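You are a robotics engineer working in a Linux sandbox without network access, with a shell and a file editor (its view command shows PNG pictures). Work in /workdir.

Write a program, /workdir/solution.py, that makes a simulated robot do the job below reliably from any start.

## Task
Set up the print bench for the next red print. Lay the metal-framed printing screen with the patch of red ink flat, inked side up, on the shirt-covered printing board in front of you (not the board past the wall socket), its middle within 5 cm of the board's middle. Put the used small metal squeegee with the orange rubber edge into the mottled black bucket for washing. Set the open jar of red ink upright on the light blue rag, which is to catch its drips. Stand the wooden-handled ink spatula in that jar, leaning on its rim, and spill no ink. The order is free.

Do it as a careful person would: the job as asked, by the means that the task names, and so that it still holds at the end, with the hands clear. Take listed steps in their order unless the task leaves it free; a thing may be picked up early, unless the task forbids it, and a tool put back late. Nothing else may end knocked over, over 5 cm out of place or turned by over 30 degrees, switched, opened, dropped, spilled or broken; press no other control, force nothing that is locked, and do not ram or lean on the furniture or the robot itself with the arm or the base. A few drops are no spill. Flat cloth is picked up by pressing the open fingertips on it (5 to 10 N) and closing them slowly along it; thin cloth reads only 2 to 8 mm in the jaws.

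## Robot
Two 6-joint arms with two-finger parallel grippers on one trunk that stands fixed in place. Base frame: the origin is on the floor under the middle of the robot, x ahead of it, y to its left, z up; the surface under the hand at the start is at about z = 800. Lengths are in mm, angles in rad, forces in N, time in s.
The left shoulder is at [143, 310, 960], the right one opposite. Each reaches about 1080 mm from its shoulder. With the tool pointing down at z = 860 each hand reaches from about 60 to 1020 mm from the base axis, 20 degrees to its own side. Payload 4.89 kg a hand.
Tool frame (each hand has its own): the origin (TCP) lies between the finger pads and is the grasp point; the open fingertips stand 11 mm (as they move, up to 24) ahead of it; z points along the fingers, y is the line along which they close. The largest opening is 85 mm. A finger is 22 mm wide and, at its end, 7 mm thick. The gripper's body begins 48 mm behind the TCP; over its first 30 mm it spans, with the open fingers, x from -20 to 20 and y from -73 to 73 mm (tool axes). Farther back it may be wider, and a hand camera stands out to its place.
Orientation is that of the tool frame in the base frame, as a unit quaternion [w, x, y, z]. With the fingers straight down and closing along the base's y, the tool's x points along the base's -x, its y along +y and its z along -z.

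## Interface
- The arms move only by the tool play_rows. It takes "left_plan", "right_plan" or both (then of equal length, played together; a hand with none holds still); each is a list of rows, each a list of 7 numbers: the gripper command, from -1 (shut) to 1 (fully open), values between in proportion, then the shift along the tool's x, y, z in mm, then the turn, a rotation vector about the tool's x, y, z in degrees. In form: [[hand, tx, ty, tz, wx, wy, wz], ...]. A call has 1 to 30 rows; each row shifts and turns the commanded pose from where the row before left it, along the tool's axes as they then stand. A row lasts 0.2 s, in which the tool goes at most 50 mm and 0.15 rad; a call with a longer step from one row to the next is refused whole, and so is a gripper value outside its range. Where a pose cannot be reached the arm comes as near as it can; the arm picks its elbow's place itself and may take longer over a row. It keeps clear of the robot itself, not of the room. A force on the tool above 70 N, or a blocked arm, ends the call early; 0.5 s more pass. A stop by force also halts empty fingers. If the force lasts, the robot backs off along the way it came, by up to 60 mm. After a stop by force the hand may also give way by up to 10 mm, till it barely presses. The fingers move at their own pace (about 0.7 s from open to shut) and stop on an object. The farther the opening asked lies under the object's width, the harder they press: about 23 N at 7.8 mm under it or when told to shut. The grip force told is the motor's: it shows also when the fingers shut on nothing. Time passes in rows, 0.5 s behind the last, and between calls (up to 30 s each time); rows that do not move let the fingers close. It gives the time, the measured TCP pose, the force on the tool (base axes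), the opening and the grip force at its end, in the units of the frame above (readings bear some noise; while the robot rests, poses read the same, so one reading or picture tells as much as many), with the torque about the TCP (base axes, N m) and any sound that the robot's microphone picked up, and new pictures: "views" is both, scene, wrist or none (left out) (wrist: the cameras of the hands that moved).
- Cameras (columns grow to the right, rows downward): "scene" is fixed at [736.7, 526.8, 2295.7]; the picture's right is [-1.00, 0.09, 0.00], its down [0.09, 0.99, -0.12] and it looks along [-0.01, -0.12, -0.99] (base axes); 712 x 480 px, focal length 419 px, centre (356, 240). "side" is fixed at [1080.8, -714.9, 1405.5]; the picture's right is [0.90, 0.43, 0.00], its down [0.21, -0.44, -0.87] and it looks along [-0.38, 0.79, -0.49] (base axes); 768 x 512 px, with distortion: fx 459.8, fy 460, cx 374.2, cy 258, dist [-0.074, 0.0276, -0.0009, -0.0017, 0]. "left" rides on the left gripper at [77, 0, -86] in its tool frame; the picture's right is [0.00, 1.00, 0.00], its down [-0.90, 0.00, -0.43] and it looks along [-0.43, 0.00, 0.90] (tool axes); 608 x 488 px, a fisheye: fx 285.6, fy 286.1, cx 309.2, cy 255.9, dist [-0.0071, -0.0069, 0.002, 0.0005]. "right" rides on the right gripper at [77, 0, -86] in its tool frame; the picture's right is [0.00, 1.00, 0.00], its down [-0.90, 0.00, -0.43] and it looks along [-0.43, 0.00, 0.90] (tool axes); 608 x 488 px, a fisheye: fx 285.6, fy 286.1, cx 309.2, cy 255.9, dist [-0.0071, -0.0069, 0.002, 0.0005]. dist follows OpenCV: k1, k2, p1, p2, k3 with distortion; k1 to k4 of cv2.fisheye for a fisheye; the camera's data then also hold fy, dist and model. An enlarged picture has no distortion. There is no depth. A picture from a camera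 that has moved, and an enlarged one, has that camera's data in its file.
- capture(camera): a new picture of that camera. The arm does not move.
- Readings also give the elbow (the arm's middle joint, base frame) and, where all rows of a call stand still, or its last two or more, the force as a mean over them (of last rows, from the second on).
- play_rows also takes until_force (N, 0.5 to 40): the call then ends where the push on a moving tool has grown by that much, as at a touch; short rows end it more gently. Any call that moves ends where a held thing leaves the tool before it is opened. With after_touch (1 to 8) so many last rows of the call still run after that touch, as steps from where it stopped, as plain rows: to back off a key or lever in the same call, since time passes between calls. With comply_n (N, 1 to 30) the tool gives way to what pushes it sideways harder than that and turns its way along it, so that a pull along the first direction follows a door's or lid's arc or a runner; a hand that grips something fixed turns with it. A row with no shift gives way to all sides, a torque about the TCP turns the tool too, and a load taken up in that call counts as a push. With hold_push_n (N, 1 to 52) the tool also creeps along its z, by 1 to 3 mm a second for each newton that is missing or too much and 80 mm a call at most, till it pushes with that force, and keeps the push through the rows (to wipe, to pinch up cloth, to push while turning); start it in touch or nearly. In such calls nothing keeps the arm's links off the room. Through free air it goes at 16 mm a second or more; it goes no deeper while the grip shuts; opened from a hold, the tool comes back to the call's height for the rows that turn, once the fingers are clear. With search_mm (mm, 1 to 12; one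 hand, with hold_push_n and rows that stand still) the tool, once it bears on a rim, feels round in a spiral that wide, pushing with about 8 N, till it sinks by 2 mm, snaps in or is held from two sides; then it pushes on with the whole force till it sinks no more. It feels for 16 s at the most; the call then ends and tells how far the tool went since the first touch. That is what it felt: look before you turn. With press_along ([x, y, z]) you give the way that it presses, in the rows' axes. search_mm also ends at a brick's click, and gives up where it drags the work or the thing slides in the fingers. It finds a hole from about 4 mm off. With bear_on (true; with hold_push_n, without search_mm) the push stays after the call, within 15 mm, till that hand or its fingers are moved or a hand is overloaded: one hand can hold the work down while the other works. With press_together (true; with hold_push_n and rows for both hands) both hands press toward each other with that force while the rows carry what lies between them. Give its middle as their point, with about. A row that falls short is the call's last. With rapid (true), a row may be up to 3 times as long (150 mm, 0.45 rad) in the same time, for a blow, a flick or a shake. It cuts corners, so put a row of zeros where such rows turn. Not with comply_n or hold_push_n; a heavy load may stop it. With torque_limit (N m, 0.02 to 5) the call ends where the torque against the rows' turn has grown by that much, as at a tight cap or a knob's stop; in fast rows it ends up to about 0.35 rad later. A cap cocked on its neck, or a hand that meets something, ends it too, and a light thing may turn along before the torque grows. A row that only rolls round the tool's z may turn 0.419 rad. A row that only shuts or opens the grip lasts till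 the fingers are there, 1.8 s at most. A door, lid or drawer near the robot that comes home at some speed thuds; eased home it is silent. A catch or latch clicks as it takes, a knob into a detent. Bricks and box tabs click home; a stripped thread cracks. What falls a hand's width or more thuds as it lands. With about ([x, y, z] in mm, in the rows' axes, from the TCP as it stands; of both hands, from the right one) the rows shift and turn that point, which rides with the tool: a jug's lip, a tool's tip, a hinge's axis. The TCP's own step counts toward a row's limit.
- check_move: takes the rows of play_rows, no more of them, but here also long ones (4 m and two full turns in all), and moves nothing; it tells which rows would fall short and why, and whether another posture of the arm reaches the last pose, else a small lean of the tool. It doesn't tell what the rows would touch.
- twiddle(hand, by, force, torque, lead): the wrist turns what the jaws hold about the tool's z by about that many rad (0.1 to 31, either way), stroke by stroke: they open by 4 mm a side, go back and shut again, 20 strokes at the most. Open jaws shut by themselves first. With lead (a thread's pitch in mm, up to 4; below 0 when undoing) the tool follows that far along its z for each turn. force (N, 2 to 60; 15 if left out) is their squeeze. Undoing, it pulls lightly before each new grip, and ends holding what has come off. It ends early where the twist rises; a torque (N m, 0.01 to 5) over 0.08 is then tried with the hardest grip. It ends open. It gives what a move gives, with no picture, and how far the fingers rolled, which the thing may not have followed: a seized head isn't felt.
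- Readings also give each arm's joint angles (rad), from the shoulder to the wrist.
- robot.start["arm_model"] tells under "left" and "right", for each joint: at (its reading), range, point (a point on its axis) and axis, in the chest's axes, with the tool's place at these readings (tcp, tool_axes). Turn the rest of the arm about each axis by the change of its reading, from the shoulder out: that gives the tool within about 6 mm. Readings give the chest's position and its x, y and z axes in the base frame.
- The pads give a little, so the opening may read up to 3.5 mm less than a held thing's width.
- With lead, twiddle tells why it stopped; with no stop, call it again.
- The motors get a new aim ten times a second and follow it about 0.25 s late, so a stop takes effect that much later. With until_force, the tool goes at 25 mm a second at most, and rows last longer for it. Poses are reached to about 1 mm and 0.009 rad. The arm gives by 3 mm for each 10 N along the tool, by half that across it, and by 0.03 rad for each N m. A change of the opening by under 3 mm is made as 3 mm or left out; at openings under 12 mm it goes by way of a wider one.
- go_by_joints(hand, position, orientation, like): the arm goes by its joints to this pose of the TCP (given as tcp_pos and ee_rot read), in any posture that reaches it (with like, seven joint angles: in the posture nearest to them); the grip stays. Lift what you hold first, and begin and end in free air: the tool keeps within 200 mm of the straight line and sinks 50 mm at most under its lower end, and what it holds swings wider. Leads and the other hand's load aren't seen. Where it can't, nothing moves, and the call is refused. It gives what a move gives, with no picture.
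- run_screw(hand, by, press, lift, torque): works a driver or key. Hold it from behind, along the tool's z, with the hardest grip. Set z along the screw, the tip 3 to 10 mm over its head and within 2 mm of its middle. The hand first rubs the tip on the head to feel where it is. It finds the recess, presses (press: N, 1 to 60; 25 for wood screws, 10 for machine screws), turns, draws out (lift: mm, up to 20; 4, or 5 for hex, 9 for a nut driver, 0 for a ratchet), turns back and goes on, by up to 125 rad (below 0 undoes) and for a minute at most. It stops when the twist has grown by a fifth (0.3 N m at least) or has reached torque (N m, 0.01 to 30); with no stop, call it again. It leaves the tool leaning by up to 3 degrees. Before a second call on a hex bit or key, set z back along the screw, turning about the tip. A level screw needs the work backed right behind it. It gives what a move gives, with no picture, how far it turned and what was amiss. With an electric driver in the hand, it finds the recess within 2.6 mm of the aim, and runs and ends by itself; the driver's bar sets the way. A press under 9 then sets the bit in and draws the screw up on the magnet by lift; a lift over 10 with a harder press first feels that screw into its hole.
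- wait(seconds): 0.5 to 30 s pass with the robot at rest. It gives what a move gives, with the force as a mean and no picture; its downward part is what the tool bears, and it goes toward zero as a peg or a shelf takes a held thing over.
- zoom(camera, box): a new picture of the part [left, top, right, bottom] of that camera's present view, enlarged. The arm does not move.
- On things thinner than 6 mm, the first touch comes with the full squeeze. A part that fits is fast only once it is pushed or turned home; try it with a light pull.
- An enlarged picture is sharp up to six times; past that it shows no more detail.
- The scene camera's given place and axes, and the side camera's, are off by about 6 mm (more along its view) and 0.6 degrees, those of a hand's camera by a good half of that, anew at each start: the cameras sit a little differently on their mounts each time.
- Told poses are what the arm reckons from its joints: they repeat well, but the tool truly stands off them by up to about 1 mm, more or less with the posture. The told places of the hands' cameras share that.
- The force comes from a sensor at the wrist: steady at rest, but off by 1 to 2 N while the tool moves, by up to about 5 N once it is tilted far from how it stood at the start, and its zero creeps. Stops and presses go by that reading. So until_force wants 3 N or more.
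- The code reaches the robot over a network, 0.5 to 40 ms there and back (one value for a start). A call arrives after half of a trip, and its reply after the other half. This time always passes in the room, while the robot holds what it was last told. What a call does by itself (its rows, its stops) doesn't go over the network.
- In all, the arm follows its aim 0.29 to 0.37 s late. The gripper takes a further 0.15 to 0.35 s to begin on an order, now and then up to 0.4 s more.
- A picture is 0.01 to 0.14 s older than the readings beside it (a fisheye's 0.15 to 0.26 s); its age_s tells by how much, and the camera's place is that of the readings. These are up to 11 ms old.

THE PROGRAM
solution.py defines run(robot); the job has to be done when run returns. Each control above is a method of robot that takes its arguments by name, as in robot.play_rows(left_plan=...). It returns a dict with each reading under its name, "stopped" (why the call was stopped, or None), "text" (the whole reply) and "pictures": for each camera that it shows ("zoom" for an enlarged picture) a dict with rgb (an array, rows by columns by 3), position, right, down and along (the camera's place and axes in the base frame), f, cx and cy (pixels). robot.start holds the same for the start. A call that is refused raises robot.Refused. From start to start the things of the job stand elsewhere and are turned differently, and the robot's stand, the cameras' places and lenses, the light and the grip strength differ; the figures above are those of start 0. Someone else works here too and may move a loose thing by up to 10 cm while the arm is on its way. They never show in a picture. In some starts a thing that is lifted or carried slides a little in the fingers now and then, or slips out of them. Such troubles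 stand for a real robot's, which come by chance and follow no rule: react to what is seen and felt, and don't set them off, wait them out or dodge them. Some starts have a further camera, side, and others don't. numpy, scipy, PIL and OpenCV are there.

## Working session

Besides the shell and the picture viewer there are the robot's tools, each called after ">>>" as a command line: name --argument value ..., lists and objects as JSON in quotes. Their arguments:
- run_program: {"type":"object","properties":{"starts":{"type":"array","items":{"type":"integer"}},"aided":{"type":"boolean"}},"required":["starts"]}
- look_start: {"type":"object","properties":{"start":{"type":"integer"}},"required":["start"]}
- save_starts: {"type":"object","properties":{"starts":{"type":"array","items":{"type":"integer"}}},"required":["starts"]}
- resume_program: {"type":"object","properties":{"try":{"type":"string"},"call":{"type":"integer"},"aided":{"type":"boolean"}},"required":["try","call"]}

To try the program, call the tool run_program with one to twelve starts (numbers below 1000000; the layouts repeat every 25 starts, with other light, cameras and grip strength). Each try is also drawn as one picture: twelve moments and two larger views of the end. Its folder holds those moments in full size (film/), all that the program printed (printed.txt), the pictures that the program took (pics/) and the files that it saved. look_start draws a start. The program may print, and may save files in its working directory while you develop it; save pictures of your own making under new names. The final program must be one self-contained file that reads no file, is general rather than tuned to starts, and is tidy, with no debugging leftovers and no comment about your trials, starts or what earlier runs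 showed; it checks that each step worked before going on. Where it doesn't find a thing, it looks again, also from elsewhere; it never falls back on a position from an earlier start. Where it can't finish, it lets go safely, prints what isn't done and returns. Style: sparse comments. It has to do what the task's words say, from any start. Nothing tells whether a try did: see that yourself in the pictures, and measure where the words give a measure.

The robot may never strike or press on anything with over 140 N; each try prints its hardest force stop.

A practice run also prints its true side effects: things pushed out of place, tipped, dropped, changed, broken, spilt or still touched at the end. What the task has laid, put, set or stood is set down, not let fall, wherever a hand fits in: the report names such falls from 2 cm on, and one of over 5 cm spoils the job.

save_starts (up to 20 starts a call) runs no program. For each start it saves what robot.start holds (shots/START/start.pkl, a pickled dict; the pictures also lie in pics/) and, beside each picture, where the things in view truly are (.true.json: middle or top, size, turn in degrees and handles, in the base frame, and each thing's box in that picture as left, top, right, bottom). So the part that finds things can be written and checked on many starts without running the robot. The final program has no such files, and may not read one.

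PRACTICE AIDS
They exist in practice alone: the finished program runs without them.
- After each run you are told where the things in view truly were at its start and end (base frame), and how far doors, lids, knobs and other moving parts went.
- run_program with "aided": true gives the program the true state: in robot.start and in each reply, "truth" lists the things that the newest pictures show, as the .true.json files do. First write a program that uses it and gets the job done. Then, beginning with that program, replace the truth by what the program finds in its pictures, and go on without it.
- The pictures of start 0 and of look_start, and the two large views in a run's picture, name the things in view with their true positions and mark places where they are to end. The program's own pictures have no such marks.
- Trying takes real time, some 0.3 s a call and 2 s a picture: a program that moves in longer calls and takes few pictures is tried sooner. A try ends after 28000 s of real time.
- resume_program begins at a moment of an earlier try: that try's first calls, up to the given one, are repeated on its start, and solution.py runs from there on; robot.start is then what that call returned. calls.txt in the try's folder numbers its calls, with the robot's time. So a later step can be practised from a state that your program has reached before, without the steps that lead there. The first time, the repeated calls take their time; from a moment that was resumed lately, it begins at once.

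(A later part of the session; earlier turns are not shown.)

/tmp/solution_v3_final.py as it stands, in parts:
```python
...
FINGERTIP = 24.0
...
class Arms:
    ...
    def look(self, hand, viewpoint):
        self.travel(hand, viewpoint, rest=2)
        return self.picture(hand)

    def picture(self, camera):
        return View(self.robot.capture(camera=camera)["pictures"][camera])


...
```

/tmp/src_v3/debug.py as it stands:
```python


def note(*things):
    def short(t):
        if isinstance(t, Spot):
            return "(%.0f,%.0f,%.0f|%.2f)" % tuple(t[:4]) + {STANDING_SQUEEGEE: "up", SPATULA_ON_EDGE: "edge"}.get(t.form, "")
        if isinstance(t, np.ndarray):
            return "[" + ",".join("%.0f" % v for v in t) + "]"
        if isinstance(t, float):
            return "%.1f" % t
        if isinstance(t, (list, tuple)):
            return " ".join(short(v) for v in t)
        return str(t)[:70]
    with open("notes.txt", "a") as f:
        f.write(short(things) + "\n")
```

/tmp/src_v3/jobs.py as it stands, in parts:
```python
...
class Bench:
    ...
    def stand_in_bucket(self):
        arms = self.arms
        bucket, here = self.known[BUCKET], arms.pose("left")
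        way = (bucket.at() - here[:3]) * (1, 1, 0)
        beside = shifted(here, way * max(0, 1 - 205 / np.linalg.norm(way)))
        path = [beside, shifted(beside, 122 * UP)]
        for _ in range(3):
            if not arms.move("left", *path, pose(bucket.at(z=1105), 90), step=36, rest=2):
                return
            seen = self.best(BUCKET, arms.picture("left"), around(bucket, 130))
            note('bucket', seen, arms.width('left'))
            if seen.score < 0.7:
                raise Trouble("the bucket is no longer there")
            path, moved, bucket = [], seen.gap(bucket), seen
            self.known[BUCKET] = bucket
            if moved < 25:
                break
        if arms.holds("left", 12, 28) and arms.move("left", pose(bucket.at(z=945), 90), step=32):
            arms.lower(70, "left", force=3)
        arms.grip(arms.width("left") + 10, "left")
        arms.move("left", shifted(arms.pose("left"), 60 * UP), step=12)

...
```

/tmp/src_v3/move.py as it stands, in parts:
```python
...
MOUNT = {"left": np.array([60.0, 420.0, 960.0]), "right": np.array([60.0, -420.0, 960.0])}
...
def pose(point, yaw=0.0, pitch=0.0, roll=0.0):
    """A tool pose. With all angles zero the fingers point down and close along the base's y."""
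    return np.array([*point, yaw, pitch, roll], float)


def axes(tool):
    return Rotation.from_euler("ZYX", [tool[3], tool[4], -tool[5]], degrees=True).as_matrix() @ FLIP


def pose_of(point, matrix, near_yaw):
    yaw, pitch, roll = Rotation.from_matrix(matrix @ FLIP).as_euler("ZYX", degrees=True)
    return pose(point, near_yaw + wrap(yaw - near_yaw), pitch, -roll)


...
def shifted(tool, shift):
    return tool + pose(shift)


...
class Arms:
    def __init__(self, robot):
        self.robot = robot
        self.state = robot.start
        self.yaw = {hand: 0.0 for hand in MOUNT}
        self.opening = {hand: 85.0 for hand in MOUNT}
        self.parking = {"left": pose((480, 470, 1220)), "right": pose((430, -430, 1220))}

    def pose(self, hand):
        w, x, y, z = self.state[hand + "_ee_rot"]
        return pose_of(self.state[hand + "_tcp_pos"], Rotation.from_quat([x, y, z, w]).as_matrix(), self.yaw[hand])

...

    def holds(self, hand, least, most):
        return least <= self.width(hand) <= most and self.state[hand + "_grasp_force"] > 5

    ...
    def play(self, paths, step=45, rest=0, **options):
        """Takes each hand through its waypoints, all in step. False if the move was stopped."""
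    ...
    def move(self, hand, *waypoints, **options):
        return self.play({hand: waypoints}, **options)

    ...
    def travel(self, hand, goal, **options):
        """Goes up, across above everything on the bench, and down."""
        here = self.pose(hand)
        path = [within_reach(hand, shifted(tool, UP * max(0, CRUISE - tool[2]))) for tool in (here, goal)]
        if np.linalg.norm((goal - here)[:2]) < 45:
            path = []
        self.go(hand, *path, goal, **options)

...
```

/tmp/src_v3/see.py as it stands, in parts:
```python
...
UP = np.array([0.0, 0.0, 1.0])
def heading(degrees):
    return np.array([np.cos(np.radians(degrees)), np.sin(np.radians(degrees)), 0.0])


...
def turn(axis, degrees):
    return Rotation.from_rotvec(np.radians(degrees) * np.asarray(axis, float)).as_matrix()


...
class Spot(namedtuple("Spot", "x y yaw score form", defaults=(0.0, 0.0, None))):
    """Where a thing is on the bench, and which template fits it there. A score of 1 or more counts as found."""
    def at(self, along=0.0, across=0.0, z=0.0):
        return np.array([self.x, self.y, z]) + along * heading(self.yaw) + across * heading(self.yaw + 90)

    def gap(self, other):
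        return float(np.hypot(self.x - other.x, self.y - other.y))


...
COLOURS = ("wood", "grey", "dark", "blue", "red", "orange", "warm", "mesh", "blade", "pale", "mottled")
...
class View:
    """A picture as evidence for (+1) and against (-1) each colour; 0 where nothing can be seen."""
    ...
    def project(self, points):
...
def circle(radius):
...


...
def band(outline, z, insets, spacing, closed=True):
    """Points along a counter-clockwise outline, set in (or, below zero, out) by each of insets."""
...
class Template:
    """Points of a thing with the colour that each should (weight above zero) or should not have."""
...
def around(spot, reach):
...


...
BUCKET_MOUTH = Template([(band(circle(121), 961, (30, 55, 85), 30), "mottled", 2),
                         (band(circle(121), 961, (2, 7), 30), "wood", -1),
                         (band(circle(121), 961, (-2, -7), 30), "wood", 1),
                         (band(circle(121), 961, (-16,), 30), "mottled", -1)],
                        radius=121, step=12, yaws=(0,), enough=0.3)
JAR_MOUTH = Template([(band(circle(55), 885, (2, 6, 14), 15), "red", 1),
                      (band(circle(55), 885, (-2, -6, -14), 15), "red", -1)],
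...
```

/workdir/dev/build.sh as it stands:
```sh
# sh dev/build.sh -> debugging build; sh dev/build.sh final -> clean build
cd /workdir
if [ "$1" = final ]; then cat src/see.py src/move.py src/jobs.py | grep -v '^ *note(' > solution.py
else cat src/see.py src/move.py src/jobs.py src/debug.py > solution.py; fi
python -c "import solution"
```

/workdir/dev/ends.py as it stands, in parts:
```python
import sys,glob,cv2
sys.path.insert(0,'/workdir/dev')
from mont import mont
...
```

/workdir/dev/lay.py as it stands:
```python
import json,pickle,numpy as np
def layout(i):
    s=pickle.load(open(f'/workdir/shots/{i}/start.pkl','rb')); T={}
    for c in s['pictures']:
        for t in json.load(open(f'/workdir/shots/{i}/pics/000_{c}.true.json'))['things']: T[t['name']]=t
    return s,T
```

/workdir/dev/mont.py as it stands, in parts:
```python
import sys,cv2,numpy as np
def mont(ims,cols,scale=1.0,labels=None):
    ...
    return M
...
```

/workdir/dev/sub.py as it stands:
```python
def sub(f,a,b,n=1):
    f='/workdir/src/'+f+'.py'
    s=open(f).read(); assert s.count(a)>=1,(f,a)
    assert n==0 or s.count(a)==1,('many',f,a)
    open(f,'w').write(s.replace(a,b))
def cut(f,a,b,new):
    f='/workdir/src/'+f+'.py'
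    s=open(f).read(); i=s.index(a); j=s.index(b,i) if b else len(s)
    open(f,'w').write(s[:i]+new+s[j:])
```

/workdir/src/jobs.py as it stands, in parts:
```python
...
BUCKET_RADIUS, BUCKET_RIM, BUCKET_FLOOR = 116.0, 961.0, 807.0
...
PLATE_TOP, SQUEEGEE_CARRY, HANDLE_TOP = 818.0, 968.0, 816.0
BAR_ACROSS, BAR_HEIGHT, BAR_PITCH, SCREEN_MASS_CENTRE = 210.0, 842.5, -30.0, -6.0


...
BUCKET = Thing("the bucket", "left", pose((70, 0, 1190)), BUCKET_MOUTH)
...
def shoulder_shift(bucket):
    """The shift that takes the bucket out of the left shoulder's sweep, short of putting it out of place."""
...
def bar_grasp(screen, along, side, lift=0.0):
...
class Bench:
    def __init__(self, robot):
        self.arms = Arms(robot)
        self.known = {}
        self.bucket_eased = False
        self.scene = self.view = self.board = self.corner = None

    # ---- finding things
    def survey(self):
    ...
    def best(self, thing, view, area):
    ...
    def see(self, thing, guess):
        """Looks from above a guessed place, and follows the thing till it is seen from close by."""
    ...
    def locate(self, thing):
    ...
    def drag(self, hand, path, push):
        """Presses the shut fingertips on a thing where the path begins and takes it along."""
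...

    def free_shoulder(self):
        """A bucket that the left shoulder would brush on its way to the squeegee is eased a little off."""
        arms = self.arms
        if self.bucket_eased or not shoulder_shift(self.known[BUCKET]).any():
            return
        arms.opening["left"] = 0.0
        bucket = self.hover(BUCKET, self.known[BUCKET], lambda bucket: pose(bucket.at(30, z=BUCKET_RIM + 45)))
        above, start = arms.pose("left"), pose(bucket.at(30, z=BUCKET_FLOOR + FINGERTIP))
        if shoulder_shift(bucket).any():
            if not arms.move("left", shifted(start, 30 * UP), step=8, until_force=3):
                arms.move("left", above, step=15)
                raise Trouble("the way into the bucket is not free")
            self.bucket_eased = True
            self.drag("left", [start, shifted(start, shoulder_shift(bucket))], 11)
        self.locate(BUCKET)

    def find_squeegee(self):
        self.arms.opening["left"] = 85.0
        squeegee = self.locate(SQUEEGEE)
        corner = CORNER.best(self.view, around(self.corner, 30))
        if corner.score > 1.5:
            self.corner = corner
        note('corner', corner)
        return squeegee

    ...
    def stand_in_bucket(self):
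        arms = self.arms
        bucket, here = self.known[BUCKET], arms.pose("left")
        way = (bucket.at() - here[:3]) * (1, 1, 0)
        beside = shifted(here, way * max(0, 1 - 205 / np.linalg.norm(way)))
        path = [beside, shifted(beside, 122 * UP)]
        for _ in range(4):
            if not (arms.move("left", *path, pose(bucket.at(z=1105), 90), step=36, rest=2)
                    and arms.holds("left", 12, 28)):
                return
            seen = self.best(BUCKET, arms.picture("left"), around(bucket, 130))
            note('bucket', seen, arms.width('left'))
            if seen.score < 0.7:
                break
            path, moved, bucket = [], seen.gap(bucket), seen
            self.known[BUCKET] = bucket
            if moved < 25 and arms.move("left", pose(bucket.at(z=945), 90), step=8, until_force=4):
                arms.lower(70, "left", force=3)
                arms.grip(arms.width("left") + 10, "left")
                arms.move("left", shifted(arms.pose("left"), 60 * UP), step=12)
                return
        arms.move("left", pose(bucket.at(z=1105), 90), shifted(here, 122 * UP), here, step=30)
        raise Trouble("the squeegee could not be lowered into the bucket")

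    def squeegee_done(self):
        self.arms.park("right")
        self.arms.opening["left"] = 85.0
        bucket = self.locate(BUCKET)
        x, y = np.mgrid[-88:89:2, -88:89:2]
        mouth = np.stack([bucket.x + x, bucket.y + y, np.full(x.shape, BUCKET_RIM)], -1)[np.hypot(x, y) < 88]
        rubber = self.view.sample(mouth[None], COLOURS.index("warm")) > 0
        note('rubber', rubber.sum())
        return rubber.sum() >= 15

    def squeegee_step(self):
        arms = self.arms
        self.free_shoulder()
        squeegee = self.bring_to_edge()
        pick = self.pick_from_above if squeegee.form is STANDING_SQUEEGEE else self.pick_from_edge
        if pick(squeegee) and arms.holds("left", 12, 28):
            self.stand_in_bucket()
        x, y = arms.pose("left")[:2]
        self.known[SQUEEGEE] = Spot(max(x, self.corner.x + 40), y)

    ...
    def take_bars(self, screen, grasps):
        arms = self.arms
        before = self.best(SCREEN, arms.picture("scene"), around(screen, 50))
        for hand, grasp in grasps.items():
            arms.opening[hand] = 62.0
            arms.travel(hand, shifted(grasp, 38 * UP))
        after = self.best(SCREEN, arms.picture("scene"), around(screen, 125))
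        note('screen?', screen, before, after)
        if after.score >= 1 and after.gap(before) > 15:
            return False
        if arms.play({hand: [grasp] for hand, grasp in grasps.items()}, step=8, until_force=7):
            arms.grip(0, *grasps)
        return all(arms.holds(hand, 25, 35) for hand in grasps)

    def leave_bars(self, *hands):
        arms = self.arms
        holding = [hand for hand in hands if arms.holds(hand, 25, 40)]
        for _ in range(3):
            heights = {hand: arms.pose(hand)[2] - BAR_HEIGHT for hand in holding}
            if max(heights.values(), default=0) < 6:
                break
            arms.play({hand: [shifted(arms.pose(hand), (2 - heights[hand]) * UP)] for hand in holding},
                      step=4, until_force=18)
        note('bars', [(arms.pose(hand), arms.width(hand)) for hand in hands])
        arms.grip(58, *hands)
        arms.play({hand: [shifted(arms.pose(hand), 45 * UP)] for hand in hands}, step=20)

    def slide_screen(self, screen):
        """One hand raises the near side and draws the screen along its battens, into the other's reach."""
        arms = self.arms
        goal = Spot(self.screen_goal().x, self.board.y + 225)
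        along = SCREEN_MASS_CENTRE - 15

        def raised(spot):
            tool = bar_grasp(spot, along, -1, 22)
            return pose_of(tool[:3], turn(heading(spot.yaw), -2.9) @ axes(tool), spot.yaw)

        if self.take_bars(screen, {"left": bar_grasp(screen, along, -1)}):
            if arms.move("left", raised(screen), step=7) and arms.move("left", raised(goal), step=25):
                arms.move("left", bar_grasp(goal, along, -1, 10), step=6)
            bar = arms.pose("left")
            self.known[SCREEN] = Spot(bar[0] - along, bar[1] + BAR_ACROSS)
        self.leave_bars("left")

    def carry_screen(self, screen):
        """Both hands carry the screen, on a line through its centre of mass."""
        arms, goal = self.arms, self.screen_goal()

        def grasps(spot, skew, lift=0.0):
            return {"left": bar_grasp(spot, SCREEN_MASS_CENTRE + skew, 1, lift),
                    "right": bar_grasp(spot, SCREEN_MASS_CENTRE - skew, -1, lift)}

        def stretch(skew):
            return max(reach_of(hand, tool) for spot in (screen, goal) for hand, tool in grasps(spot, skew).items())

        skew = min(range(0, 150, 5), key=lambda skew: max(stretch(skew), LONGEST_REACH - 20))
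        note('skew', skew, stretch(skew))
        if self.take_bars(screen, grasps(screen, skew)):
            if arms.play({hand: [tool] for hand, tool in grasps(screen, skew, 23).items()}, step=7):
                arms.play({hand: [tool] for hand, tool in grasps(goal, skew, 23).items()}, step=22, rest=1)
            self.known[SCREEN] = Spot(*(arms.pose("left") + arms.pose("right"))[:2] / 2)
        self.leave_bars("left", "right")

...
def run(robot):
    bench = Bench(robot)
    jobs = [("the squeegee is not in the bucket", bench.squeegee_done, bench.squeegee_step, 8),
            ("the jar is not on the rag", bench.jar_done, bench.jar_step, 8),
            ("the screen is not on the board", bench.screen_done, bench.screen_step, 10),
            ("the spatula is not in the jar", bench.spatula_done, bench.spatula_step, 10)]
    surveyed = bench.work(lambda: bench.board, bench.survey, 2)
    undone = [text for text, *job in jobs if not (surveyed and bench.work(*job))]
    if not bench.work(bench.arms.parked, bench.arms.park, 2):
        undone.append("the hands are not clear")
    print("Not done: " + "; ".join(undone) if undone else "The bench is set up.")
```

```bash
cd /workdir; grep -H 'held thing left' runs/0[12]*/notes.txt runs/03*/notes.txt | grep -v '^runs/02[5-8]' | sed 's#runs/##; s#/notes.txt:STOP##' | cut -c1-95
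cd dev; python - <<'E'
from sub import *
sub('jobs','''BAR_ACROSS, BAR_HEIGHT, BAR_PITCH, SCREEN_MASS_CENTRE = 210.0, 842.5, -30.0, -6.0
''','''BAR_ACROSS, BAR_HEIGHT, BAR_PITCH = 210.0, 842.5, -30.0
SCREEN_MASS_CENTRE, SCREEN_LIFT = -6.0, 40.0
''')
sub('jobs','''            arms.travel(hand, shifted(grasp, 38 * UP))
''','''            arms.travel(hand, shifted(grasp, 38 * UP))
            arms.tare(hand)
''')
cut('jobs','    def leave_bars(self','''        note('bars',''','''    def leave_bars(self, *hands):
        """A bar may have slid down in the fingers, so each hand sinks only till its load is gone."""
        arms = self.arms
        laden = [hand for hand in hands if arms.holds(hand, 25, 40)]
        for _ in range(5):
            heights = {hand: arms.pose(hand)[2] - BAR_HEIGHT for hand in laden}
            if max(heights.values(), default=0) < 6:
                break
            arms.play({hand: [shifted(arms.pose(hand), (2 - heights[hand]) * UP)] for hand in laden},
                      step=4, until_force=12)
            note('loads', [arms.load(hand) for hand in laden])
            laden = [hand for hand in laden if arms.load(hand) > 1.5]
''')
sub('jobs','''            tool = bar_grasp(spot, along, -1, 22)
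            return pose_of(tool[:3], turn(heading(spot.yaw), -2.9) @ axes(tool), spot.yaw)
''','''            tool = bar_grasp(spot, along, -1, SCREEN_LIFT)
            tilt = turn(heading(spot.yaw), -np.degrees(SCREEN_LIFT / (2 * BAR_ACROSS + 15)))
            return pose_of(tool[:3], tilt @ axes(tool), spot.yaw)
''')
sub('jobs','''                arms.move("left", bar_grasp(goal, along, -1, 10), step=6)
''','''                arms.move("left", bar_grasp(goal, along, -1, 3), step=5, until_force=12)
''')
sub('jobs','''            if arms.play({hand: [tool] for hand, tool in grasps(screen, skew, 23).items()}, step=7):
                arms.play({hand: [tool] for hand, tool in grasps(goal, skew, 23).items()}, step=22, rest=1)
''','''            if arms.play({hand: [tool] for hand, tool in grasps(screen, skew, SCREEN_LIFT).items()}, step=8):
                arms.play({hand: [tool] for hand, tool in grasps(goal, skew, SCREEN_LIFT).items()}, step=22, rest=1)
                note('carried', [arms.load(hand) for hand in MOUNT])
''')
sub('jobs','''        """Both hands carry the screen, on a line through its centre of mass."""''',
'''        """Both hands carry the screen on a line through its centre of mass, higher than it could slide in them."""''')
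sub('jobs','''arms.move("left", pose(bucket.at(z=945), 90), step=8, until_force=4):''','''arms.move("left", pose(bucket.at(z=945), 90), step=32):''')
sub('move','''        self.opening = {hand: 85.0 for hand in MOUNT}
''','''        self.opening = {hand: 85.0 for hand in MOUNT}
        self.unladen = {hand: 0.0 for hand in MOUNT}
''')
sub('move','''    def holds(self, hand''','''    def tare(self, hand):
        self.unladen[hand] = self.state[hand + "_wrist_force"][2]

    def load(self, hand):
        return self.unladen[hand] - self.state[hand + "_wrist_force"][2]

    def holds(self, hand''')
E
cd ..; cat > dev/d10.py <<'E'

def run(robot):
    b = Bench(robot); arms = b.arms
    b.survey(); bucket = b.locate(BUCKET)
    out = []
    for opening in (0.0, 85.0):
        arms.opening["left"] = opening
        for dx, pitch in ((30, 0), (0, 0), (-20, 0), (-45, 0), (30, 15), (0, 15)):
            arms.travel("left", pose(bucket.at(dx, z=1006), pitch=pitch), rest=2)
            r = robot.capture(camera="left")
            c = {t["name"]: t for t in r["truth"]}["small bucket"]["centre"]
            s = b.best(BUCKET, View(r["pictures"]["left"]), around(bucket, 130))
            out.append("%d/%d/%d: %+.0f %+.0f %.2f" % (opening, dx, pitch, s.x - c[0], s.y - c[1], s.score))
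    print("; ".join(out))
E
cat src/see.py src/move.py src/jobs.py src/debug.py dev/d10.py > solution.py
```

```text
015_start51 left [457,907,986,90,-0,25] 0.0 left hand): the held thing left the tool; the comma
015_start51 left [499,858,1121,90,-0,-0] 0.0 (left hand): the held thing left the tool; the com
015_start51 left [497,804,1121,90,-0,0] 0.0 (left hand): the held thing left the tool; the comm
015_start51 right [537,-308,910,-0,0,-6] 0.0 right hand): the held thing left the tool; the com
015_start51 right [540,-316,910,0,-0,-6] 0.0 right hand): the held thing left the tool; the com
015_start64 left [377,697,1040,90,-0,15] 0.0 (left hand): the held thing left the tool; the com
019_start51 left [492,891,988,90,0,-0] 0.0 left hand): the held thing left the tool; the comman
022_start58 right [466,-60,942,0,-0,0] 0.0 right hand): the held thing left the tool; the comma
022_start60 left [496,744,967,90,0,-0] 0.0 (left hand): the held thing left the tool; the comma
022_start60 left [952,397,865,1,-30,3] 0.0 left hand): the held thing left the tool; the comman
022_start60 right [435,-151,921,0,0,-0] 0.0 right hand): the held thing left the tool; the comm
022_start61 left [989,248,870,0,-30,-0] 0.0 right [918,-176,870,1,-30,2] 30.3 (left hand): the 
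022_start63 left [449,685,1016,90,0,0] 0.0 (left hand): the held thing left the tool; the comma
022_start63 left [976,470,866,-0,-30,-0] 0.0 right [847,51,866,1,-30,2] 30.8 left hand): the he
023_start66 left [496,824,968,90,-0,0] 0.0 (left hand): the held thing left the tool; the comma
023_start66 left [477,832,960,90,-0,9] 0.0 left hand): the held thing left the tool; the comman
024_start18 left [949,368,864,1,-30,3] 0.0 left hand): the held thing left the tool; the comman
024_start18 right [473,-54,902,-0,-10,0] 0.0 right hand): the held thing left the tool; the com
024_start21 right [464,-213,925,0,0,-5] 0.0 right hand): the held thing left the tool; the comm
024_start21 right [433,-80,896,9,-10,0] 0.0 right hand): the held thing left the tool; the comm
024_start23 left [519,498,1101,90,0,0] 0.0 (left hand): the held thing left the tool; the comma
024_start23 right [475,0,925,-0,0,-5] 0.0 right hand): the held thing left the tool; the comman
024_start23 right [483,54,925,-24,-17,-0] 0.0 right hand): the held thing left the tool; the co
024_start9 left [947,330,865,1,-30,4] 0.0 left hand): the held thing left the tool; the command
```

>>> run_program --starts '[14,15,40]' --aided true

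```text
start 14: the program ran to its end; ended at 33 s after 31 calls; force stops 0; side effects: none; picture: runs/042_start14/film.png
truly, at the start (base frame, mm): inking screen middle [881.0, 530.0, 827.0], turned -90.0 degrees; left platen top [878.0, -110.0, 812.0], turned -90.0 degrees; small squeegee middle [439.0, 718.0, 810.0], turned 175.0 degrees; small bucket middle [367.0, 287.0, 880.0], turned -176.0 degrees; red ink jar middle [388.0, -223.0, 843.0], turned 83.0 degrees; wiping rag middle [400.0, -39.0, 802.0], its own corners [[295.0, 48.0, 800.0], [310.0, -143.0, 800.0], [501.0, -124.0, 800.0], [485.0, 65.0, 800.0]], 96% lying open; ink spatula middle [313.0, -350.0, 808.0], turned 0.0 degrees; red jar top [388.0, -223.0, 804.0], turned 83.0 degrees
truly, at the end (base frame, mm): inking screen middle [881.0, 530.0, 827.0], turned -90.0 degrees; left platen top [878.0, -110.0, 812.0], turned -90.0 degrees; small squeegee middle [439.0, 718.0, 810.0], turned 175.0 degrees; small bucket middle [367.0, 287.0, 880.0], turned -176.0 degrees; red ink jar middle [388.0, -223.0, 843.0], turned 83.0 degrees; wiping rag middle [400.0, -39.0, 802.0], its own corners [[295.0, 48.0, 800.0], [310.0, -143.0, 800.0], [501.0, -124.0, 800.0], [485.0, 65.0, 800.0]], 96% lying open; ink spatula middle [313.0, -350.0, 808.0], turned 0.0 degrees; red jar top [388.0, -223.0, 804.0], turned 83.0 degrees
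0/30/0: -21 -5 1.33; 0/0/0: -41 +3 1.18; 0/-20/0: -44 -2 1.03; 0/-45/0: +1 -6 1.14; 0/30/15: -33 +5 1.21; 0/0/15: -57 -12 1.08; 85/30/0: -14 -16 1.25; 85/0/0: -3 -8 1.25; 85/-20/0: -43 +10 1.13; 85/-45/0: +2 -7 1.27; 85/30/15: -33 +2 1.20; 85/0/15: -18 -9 1.10

start 15: the program ran to its end; ended at 30 s after 31 calls; force stops 0; side effects: none; picture: runs/042_start15/film.png
truly, at the start (base frame, mm): inking screen middle [881.0, 630.0, 827.0], turned -90.0 degrees; left platen top [878.0, -10.0, 812.0], turned -90.0 degrees; small squeegee middle [434.0, 704.0, 810.0], turned -150.0 degrees; small bucket middle [347.0, 310.0, 880.0], turned -177.0 degrees; red ink jar middle [446.0, -130.0, 843.0], turned 57.0 degrees; wiping rag middle [400.0, 61.0, 802.0], its own corners [[295.0, 148.0, 800.0], [310.0, -43.0, 800.0], [501.0, -24.0, 800.0], [485.0, 165.0, 800.0]], 96% lying open; ink spatula middle [313.0, -250.0, 808.0], turned 0.0 degrees; red jar top [446.0, -130.0, 804.0], turned 57.0 degrees
truly, at the end (base frame, mm): inking screen middle [881.0, 630.0, 827.0], turned -90.0 degrees; left platen top [878.0, -10.0, 812.0], turned -90.0 degrees; small squeegee middle [434.0, 704.0, 810.0], turned -150.0 degrees; small bucket middle [347.0, 310.0, 880.0], turned -177.0 degrees; red ink jar middle [446.0, -130.0, 843.0], turned 57.0 degrees; wiping rag middle [400.0, 61.0, 802.0], its own corners [[295.0, 148.0, 800.0], [310.0, -43.0, 800.0], [501.0, -24.0, 800.0], [485.0, 165.0, 800.0]], 96% lying open; ink spatula middle [313.0, -250.0, 808.0], turned 0.0 degrees; red jar top [446.0, -130.0, 804.0], turned 57.0 degrees
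0/30/0: -18 -6 1.22; 0/0/0: -33 -11 1.26; 0/-20/0: -45 +1 1.09; 0/-45/0: -11 -11 0.87; 0/30/15: -35 +11 1.32; 0/0/15: -36 +1 1.11; 85/30/0: -11 +2 1.29; 85/0/0: -23 +10 1.27; 85/-20/0: -14 -16 1.22; 85/-45/0: -2 -7 1.14; 85/30/15: -24 +13 1.15; 85/0/15: -21 -6 1.13

start 40: the program ran to its end; ended at 30 s after 31 calls; force stops 0; side effects: none; picture: runs/042_start40/film.png
truly, at the start (base frame, mm): inking screen middle [881.0, 630.0, 827.0], turned -90.0 degrees; left platen top [878.0, -10.0, 812.0], turned -90.0 degrees; small squeegee middle [434.0, 704.0, 810.0], turned -150.0 degrees; small bucket middle [347.0, 310.0, 880.0], turned -177.0 degrees; red ink jar middle [446.0, -130.0, 843.0], turned 57.0 degrees; wiping rag middle [400.0, 61.0, 802.0], its own corners [[295.0, 148.0, 800.0], [310.0, -43.0, 800.0], [501.0, -24.0, 800.0], [485.0, 165.0, 800.0]], 96% lying open; ink spatula middle [313.0, -250.0, 808.0], turned 0.0 degrees; red jar top [446.0, -130.0, 804.0], turned 57.0 degrees
truly, at the end (base frame, mm): inking screen middle [881.0, 630.0, 827.0], turned -90.0 degrees; left platen top [878.0, -10.0, 812.0], turned -90.0 degrees; small squeegee middle [434.0, 704.0, 810.0], turned -150.0 degrees; small bucket middle [347.0, 310.0, 880.0], turned -177.0 degrees; red ink jar middle [446.0, -130.0, 843.0], turned 57.0 degrees; wiping rag middle [400.0, 61.0, 802.0], its own corners [[295.0, 148.0, 800.0], [310.0, -43.0, 800.0], [501.0, -24.0, 800.0], [485.0, 165.0, 800.0]], 96% lying open; ink spatula middle [313.0, -250.0, 808.0], turned 0.0 degrees; red jar top [446.0, -130.0, 804.0], turned 57.0 degrees
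0/30/0: -5 +1 1.28; 0/0/0: -20 +3 1.19; 0/-20/0: -42 -2 1.09; 0/-45/0: -50 +8 0.99; 0/30/15: -24 +7 1.26; 0/0/15: -43 +10 1.17; 85/30/0: -8 -2 1.29; 85/0/0: -15 +4 1.12; 85/-20/0: -8 -8 1.20; 85/-45/0: +8 +2 1.15; 85/30/15: -23 +6 1.31; 85/0/15: -36 +4 1.01
```

```bash
cd /workdir; cat dev/tform.py | head -30; cat > /tmp/ov.py <<'E'
import sys,glob,json; sys.path.insert(0,'/workdir/dev'); sys.path.insert(0,'/workdir')
import numpy as np, cv2
exec(open('/workdir/src/see.py').read())
from mont import mont
def load(p):
    c=json.load(open(p[:-4]+'.json')); c['rgb']=cv2.imread(p)[...,::-1].copy(); return c
fs=sorted(glob.glob('/workdir/runs/042_start15/pics/*_left.png'))[3:]
ims=[]
for f in [fs[0],fs[2],fs[9]]:
    c=load(f); v=View(c); im=c['rgb'][...,::-1].copy()
    P=np.array([(347+121*np.cos(a),310+121*np.sin(a),961) for a in np.linspace(0,6.28,60)])
    for x,y in zip(*v.project(P)): cv2.circle(im,(int(x),int(y)),2,(0,255,0),-1)
    H=v.height; ev=lambda n:((v.evidence[COLOURS.index(n)*H:(COLOURS.index(n)+1)*H]+1)*127).astype(np.uint8)
    ims+=[im,ev('mottled'),ev('wood')]
cv2.imwrite('/tmp/m.png',mont(ims,3,0.6))
E
python /tmp/ov.py
```

```text
import sys,glob,json,re,os
sys.path.insert(0,'/workdir')
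import numpy as np,cv2
import solution as S
def load(p):
    j=json.load(open(p.replace('.png','.json')))
    j['rgb']=cv2.imread(p)[...,::-1].copy()
    return j
if __name__=='__main__':
  for d in sys.argv[1:]:
    notes=open(d+'/notes.txt').read()
    spots={(int(a)//15*15,int(b)//15*15) for a,b in re.findall(r'(?:SEE spatula|MISS spatula \S+) \((-?\d+),(-?\d+),',notes)}
    n=0
    for p in sorted(glob.glob(d+'/pics/*_right.png')):
        pic=load(p); pos=pic['position']
        if pos[2]>1125 or pos[2]<960: continue
        near=[s for s in spots if abs(s[1]-pos[1])<45 and -20<s[0]-pos[0]+20<200]
        if not near: continue
        v=S.View(pic)
        r=[f.best(v,S.around(S.Spot(*near[0]),60)) for f in S.SPATULA.forms]
        if max(x.score for x in r)<0.9: continue
        print(p[5:].replace('/pics',''),'z%d'%pos[2],' '.join('(%.0f,%.0f,%.0f|%.2f)'%x[:4] for x in r), 'WIN',np.argmax([x.score for x in r]))
        n+=1
        if n>=int(os.environ.get('N',6)): break
```

View /tmp/m.png

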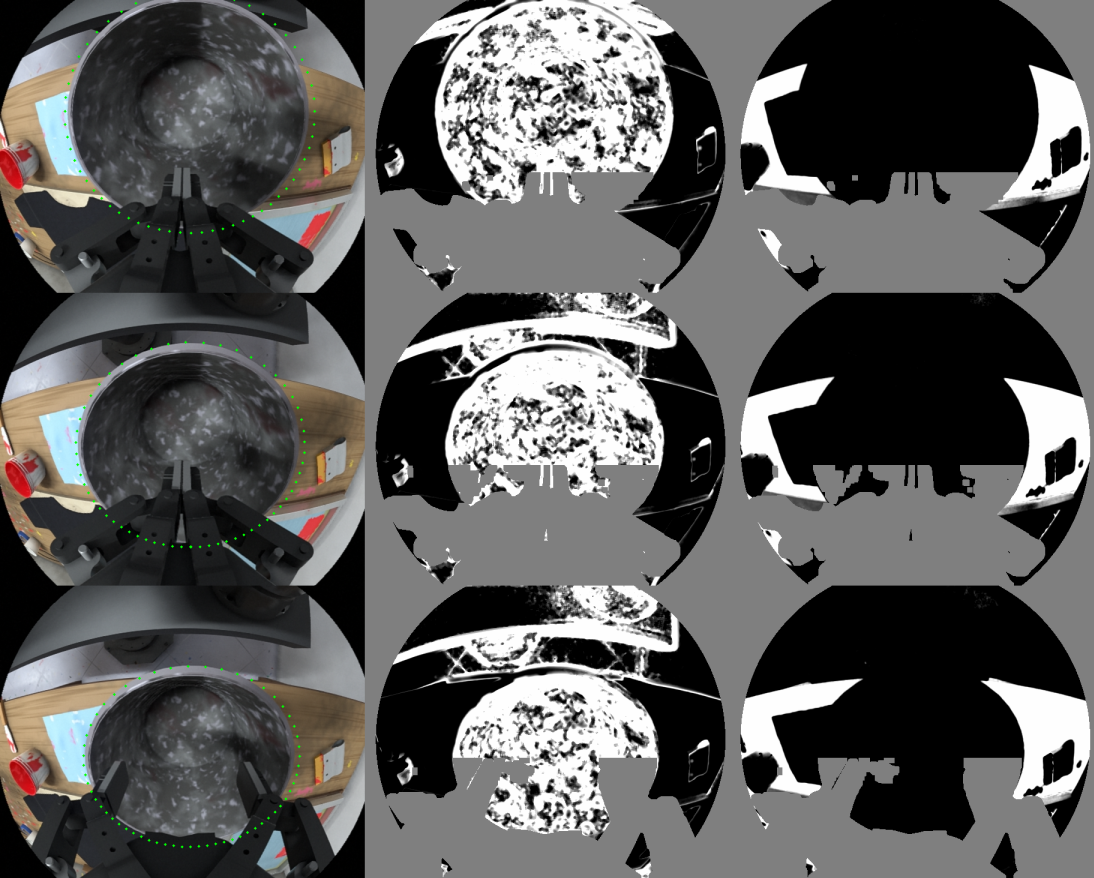

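```bash
cd /workdir; cat > dev/tclose.py <<'E'
import sys,glob,json
import numpy as np, cv2
exec(open('/workdir/src/see.py').read())
def load(p):
    c=json.load(open(p[:-4]+'.json')); c['rgb']=cv2.imread(p)[...,::-1].copy(); return c
T={14:(367,287),15:(347,310),40:(347,310)}
sets={}
for s,c in T.items():
    fs=sorted(glob.glob(f'/workdir/runs/042_start{s}/pics/*_left.png'))[3:]
    for k,f in enumerate(fs): sets.setdefault(k,[]).append((View(load(f)),c,c))
moved=[(View(load(f)),(357,351),(363,286)) for f in sorted(glob.glob('/workdir/runs/037_start114/pics/*_left.png'))[3:4]]
moved+=[(View(load(f)),(357,351),(354,350)) for f in sorted(glob.glob('/workdir/runs/037_start114/pics/*_left.png'))[5:8]]
moved+=[(View(load(f)),(347,310),(350,316)) for f in sorted(glob.glob('/workdir/runs/037_start115/pics/*_left.png'))[3:5]]
def tm(r,ins,outs,wood,wi=1,wo=1):
    parts=[(band(circle(r),961,ins,30),'mottled',wi),(band(circle(r),961,outs,30),'mottled',-wo)]
    if wood: parts+=[(band(circle(r),961,(2,7),30),'wood',-wood),(band(circle(r),961,(-2,-7),30),'wood',wood)]
    return Template(parts,r,8,(0,),0.3)
C={'a':tm(116,(4,9),(-4,-9),0),'b':tm(116,(4,9),(-4,-9),1),'c':tm(116,(6,14,24),(-4,-10,-18),0),'d':tm(116,(6,14),(-3,-8),0.5),'e':tm(114,(3,8,16),(-3,-8,-16),0.5)}
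for n,t in C.items():
    print(n)
    for k in (0,1,2,6,7):
        print('  ',k,' | '.join('%+.0f %+.0f %.2f'%(s.x-c[0],s.y-c[1],s.score) for v,c,g in sets[k] for s in [t.best(v,around(Spot(*g),130))]))
    print('   m',' | '.join('%+.0f %+.0f %.2f'%(s.x-c[0],s.y-c[1],s.score) for v,c,g in moved for s in [t.best(v,around(Spot(*g),130))]))
E
python dev/tclose.py
```

```text
a
   0 +6 -4 1.60 | -4 -1 1.62 | +5 -3 1.23
   1 +6 -4 1.40 | +2 -2 1.52 | +4 -6 1.14
   2 +3 -2 1.64 | +0 -3 1.45 | +3 -2 1.38
   6 +6 -4 1.81 | -5 -0 1.74 | +5 -3 1.53
   7 +2 -4 1.77 | +2 -2 1.48 | +4 -3 1.43
   m -1 -1 1.24 | -11 -1 1.14 | -3 +1 1.27 | -13 +1 1.25 | +5 +5 1.49 | +5 +6 1.57
b
   0 +6 -4 1.06 | -3 -2 1.20 | -4 -0 0.89
   1 +2 -2 0.96 | -2 -2 1.02 | -15 -3 0.73
   2 -4 -4 1.08 | -3 -2 1.06 | +2 -0 0.91
   6 +3 -1 1.29 | -7 -1 1.28 | +6 -2 1.09
   7 +1 -1 1.15 | -3 -2 1.00 | +4 -3 1.02
   m -2 -5 1.03 | -11 -1 0.90 | -3 +0 0.97 | -13 +1 0.97 | +4 +8 1.08 | +5 +6 1.05
c
   0 +6 -4 1.39 | -8 +0 1.62 | -6 +4 1.22
   1 +2 -2 1.30 | -3 -0 1.36 | -2 -3 1.27
   2 +2 -2 1.51 | -4 -2 1.36 | +4 +2 1.20
   6 +6 -5 1.61 | -9 +1 1.70 | -10 -4 1.26
   7 +8 -4 1.51 | +2 -4 1.49 | +5 -7 1.32
   m +0 -0 1.20 | -17 +0 1.26 | -25 +1 1.22 | -17 +2 1.36 | -8 +11 1.35 | -17 +2 1.23
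d
   0 +2 -2 1.21 | -0 -1 1.28 | -14 -1 0.94
   1 +2 -2 1.17 | +1 +0 1.11 | -2 -2 0.85
   2 +1 -2 1.24 | -4 -2 1.21 | +2 +2 0.90
   6 +1 -2 1.46 | +2 -1 1.35 | +2 -3 1.08
   7 +2 -3 1.30 | -12 -4 1.18 | +2 -4 0.98
   m +1 -0 0.91 | -15 +1 0.95 | -25 -1 0.97 | -5 +1 0.98 | -7 +12 0.97 | +5 +7 1.08
e
   0 -2 -1 1.03 | +0 -2 1.25 | -14 -2 0.92
   1 -5 -1 0.98 | -1 -2 1.12 | -14 -2 0.81
   2 -6 -2 1.08 | -3 -0 1.16 | -0 +1 0.96
   6 +4 -4 1.21 | -4 -2 1.38 | +3 -6 1.02
   7 +2 -4 1.13 | -9 -2 1.19 | +6 -3 0.89
   m +0 -8 0.96 | -14 +4 0.88 | -22 +2 0.97 | -13 +5 0.89 | -11 +7 0.99 | +3 +5 0.96
```

```bash
cd /workdir; cat > dev/tclose2.py <<'E'
import sys,glob,json; sys.path.insert(0,'/workdir/dev')
import numpy as np, cv2
from lay import layout
exec(open('/workdir/src/see.py').read())
def load(p):
    c=json.load(open(p[:-4]+'.json')); c['rgb']=cv2.imread(p)[...,::-1].copy(); return c
A=Template([(band(circle(116),961,(4,9),30),'mottled',1),(band(circle(116),961,(-4,-9),30),'mottled',-1)],116,8,(0,),0.3)
for d in sorted(glob.glob('/workdir/runs/03[012]_start1*')):
    i=int(d.split('start')[-1]); c=np.array(layout(i%25)[1]['small bucket']['centre'][:2])
    if np.hypot(*(c-(60,420)))<356: print(i,'near'); continue
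    out=[]
    for p in sorted(glob.glob(d+'/pics/*_left.json')):
        j=json.load(open(p)); pos=j['position']
        held=abs(pos[2]-1191)<3 and abs(pos[0]-c[0])<30 and abs(pos[1]-c[1]+77)<30
        std=abs(pos[2]-1276)<3 and np.hypot(*(pos[:2]-c))<60
        if held or (std and not out):
            v=View(load(p[:-5]+'.png'))
            out.append(('held ' if held else 'std ')+' / '.join('%+.0f %+.0f %.2f'%(s.x-c[0],s.y-c[1],s.score) for t in (BUCKET_MOUTH,A) for s in [t.best(v,around(Spot(*c),130))]))
    print(i,' | '.join(out))
E
python dev/tclose2.py
```

```text
17 std +0 -7 2.69 / +1 -5 2.43 | held +5 +1 1.73 / +6 -2 1.82
100 std -2 -3 2.37 / +3 +1 1.99 | held +5 -3 1.82 / +7 -1 1.72
101 std -0 -0 2.30 / +8 +1 1.99 | held +2 -0 1.86 / +1 -4 1.54
102 std +0 +2 2.16 / +1 +4 1.94 | held +1 -6 1.93 / +4 -3 1.65
103 std -4 +11 2.21 / +6 +7 1.40 | held -7 -11 1.70 / +4 -12 1.52
104 std +2 -1 2.25 / +5 +0 2.22 | held -2 +1 2.14 / +0 +0 1.87
105 std -2 +5 2.29 / +6 +6 2.06 | held -4 +0 1.66 / -2 -2 1.53
106 std -0 -7 2.46 / +4 -5 2.36 | held +6 +3 1.89 / +6 +0 1.79
107 std +1 -1 2.33 / +2 +2 2.71 | held -3 +2 1.96 / -1 +0 2.11
108 std -1 +1 2.31 / +3 -1 1.76 | held +1 -6 1.74 / +8 -7 1.44
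109 std -2 -3 2.49 / +3 +1 2.18 | held +2 -4 1.88 / +2 -6 1.77
110 std +2 -3 2.57 / +2 -2 2.21 | held +3 -1 1.84 / +4 -2 1.71
111 std -7 -4 2.43 / -6 +2 1.78 | held -0 -7 2.01 / +10 -8 1.52
112 std +1 -1 2.67 / +3 +1 2.37 | held +4 -1 2.03 / +6 -2 1.97
113 std -3 -4 2.24 / -1 -4 1.88 | held +9 -7 1.71 / +7 -7 1.62
114 near
115 near
116 std +3 -3 2.51 / +6 -2 2.18 | held +2 +4 1.78 / +3 -1 1.79
117 std -2 -0 2.34 / -1 -6 1.60 | held +3 -8 2.18 / +8 -11 1.46
118 std -7 +5 2.29 / -1 +2 2.13 | held -3 -2 1.91 / -0 -3 2.16
119 std +0 -3 2.51 / +0 -2 2.67 | held +1 +2 1.88 / +2 -1 2.12
120 near
121 std -1 -1 2.08 / +6 +1 2.65 | held -1 +5 1.44 / +2 -1 2.21
122 std -3 +2 2.22 / +0 +1 2.30 | held -3 -3 1.78 / +2 -2 2.25
123 std -3 +1 2.22 / -3 +2 2.48 | held +2 -1 1.76 / +2 -4 2.21
```

```bash
cd /workdir/dev; python - <<'E'
from sub import *
sub('see','''JAR_MOUTH = Template(''','''BUCKET_CLOSE_UP = Template([(band(circle(116), 961, (4, 9), 30), "mottled", 1),
                            (band(circle(116), 961, (-4, -9), 30), "mottled", -1)],
                           radius=116, step=8, yaws=(0,), enough=0.3)
JAR_MOUTH = Template(''')
cut('jobs','    def free_shoulder(self):','    def find_squeegee','''    def ease_bucket(self):
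        """A bucket that the left shoulder would brush is eased to a spot close to where it first stood."""
        arms, bucket = self.arms, self.known[BUCKET]
        shift = self.bucket_home.at() + shoulder_shift(self.bucket_home) - bucket.at()
        if not shoulder_shift(bucket).any() or np.linalg.norm(shift) < 14:
            return False
        arms.opening["left"] = 0.0
        above = pose(bucket.at(z=BUCKET_RIM + 45))
        seen = BUCKET_CLOSE_UP.best(arms.look("left", above), around(bucket, 130))
        note('close', seen, shift)
        if seen.score > 0.7 and seen.gap(bucket) < 20:
            start = pose(bucket.at(30, z=BUCKET_FLOOR + FINGERTIP))
            if arms.move("left", shifted(above, (30, 0, 0)), shifted(start, 30 * UP), step=8, until_force=3):
                self.drag("left", [start, shifted(start, shift)], 11)
                self.known[BUCKET] = Spot(*(bucket.at() + shift)[:2])
            arms.move("left", pose((*arms.pose("left")[:2], above[2])), step=30)
        return True

''')
sub('jobs','''        self.free_shoulder()
''','''        if self.ease_bucket():
            return
''')
sub('jobs','''        self.bucket_eased = False
        self.scene = self.view = self.board = self.corner = None
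''','''        self.scene = self.view = self.board = self.corner = self.bucket_home = None
''')
sub('jobs','''        bucket = self.locate(BUCKET)
        x, y = np.mgrid''','''        bucket = self.locate(BUCKET)
        self.bucket_home = self.bucket_home or bucket
        x, y = np.mgrid''')
sub('jobs','''            seen = self.best(BUCKET, arms.picture("left"), around(bucket, 130))
''','''            seen = BUCKET_CLOSE_UP.best(arms.picture("left"), around(bucket, 130))
''')
sub('jobs','bench.squeegee_step, 8)','bench.squeegee_step, 10)')
E
cd ..; cat > /tmp/t3.py <<'E'
import sys,glob,json
import numpy as np, cv2
exec(open('/workdir/src/see.py').read())
def load(p):
    c=json.load(open(p[:-4]+'.json')); c['rgb']=cv2.imread(p)[...,::-1].copy(); return c
for d,c in (('037_start114',(394,346)),('037_start115',(380,296)),('037_start120',(415,432)),('036_start115',(385,334)),('032_start114',(385,280))):
    for p in sorted(glob.glob(f'/workdir/runs/{d}/pics/*_left.json')):
        pos=json.load(open(p))['position']
        if abs(pos[2]-1191)<3 and abs(pos[0]-c[0])<40 and abs(pos[1]-c[1]+77)<40:
            v=View(load(p[:-5]+'.png'))
            print(d,' / '.join('%+.0f %+.0f %.2f'%(s.x-c[0],s.y-c[1],s.score) for t in (BUCKET_MOUTH,BUCKET_CLOSE_UP) for s in [t.best(v,around(Spot(*c),130))]))
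E
python /tmp/t3.py; python - <<'E'
import sys; sys.path.insert(0,'/workdir/dev')
import numpy as np
from lay import layout
print([(i,round(float(np.hypot(*(np.array(layout(i)[1]['small bucket']['centre'][:2])-(60,420)))))) for i in range(25)])
E
```

```text
037_start114 +4 -7 1.45 / +4 -6 1.56
037_start115 -5 +2 1.36 / -2 +3 1.96
037_start115 -4 +0 1.43 / -2 +3 1.75
037_start120 +5 +1 1.79 / +6 -1 2.02
032_start114 +3 -8 1.59 / +7 -10 1.65
[(0, 394), (1, 433), (2, 385), (3, 391), (4, 390), (5, 428), (6, 377), (7, 443), (8, 428), (9, 426), (10, 424), (11, 435), (12, 434), (13, 419), (14, 335), (15, 307), (16, 412), (17, 408), (18, 454), (19, 416), (20, 355), (21, 400), (22, 452), (23, 458), (24, 428)]
```

```bash
cd /workdir; sh dev/build.sh; echo built
```

```text
built
```

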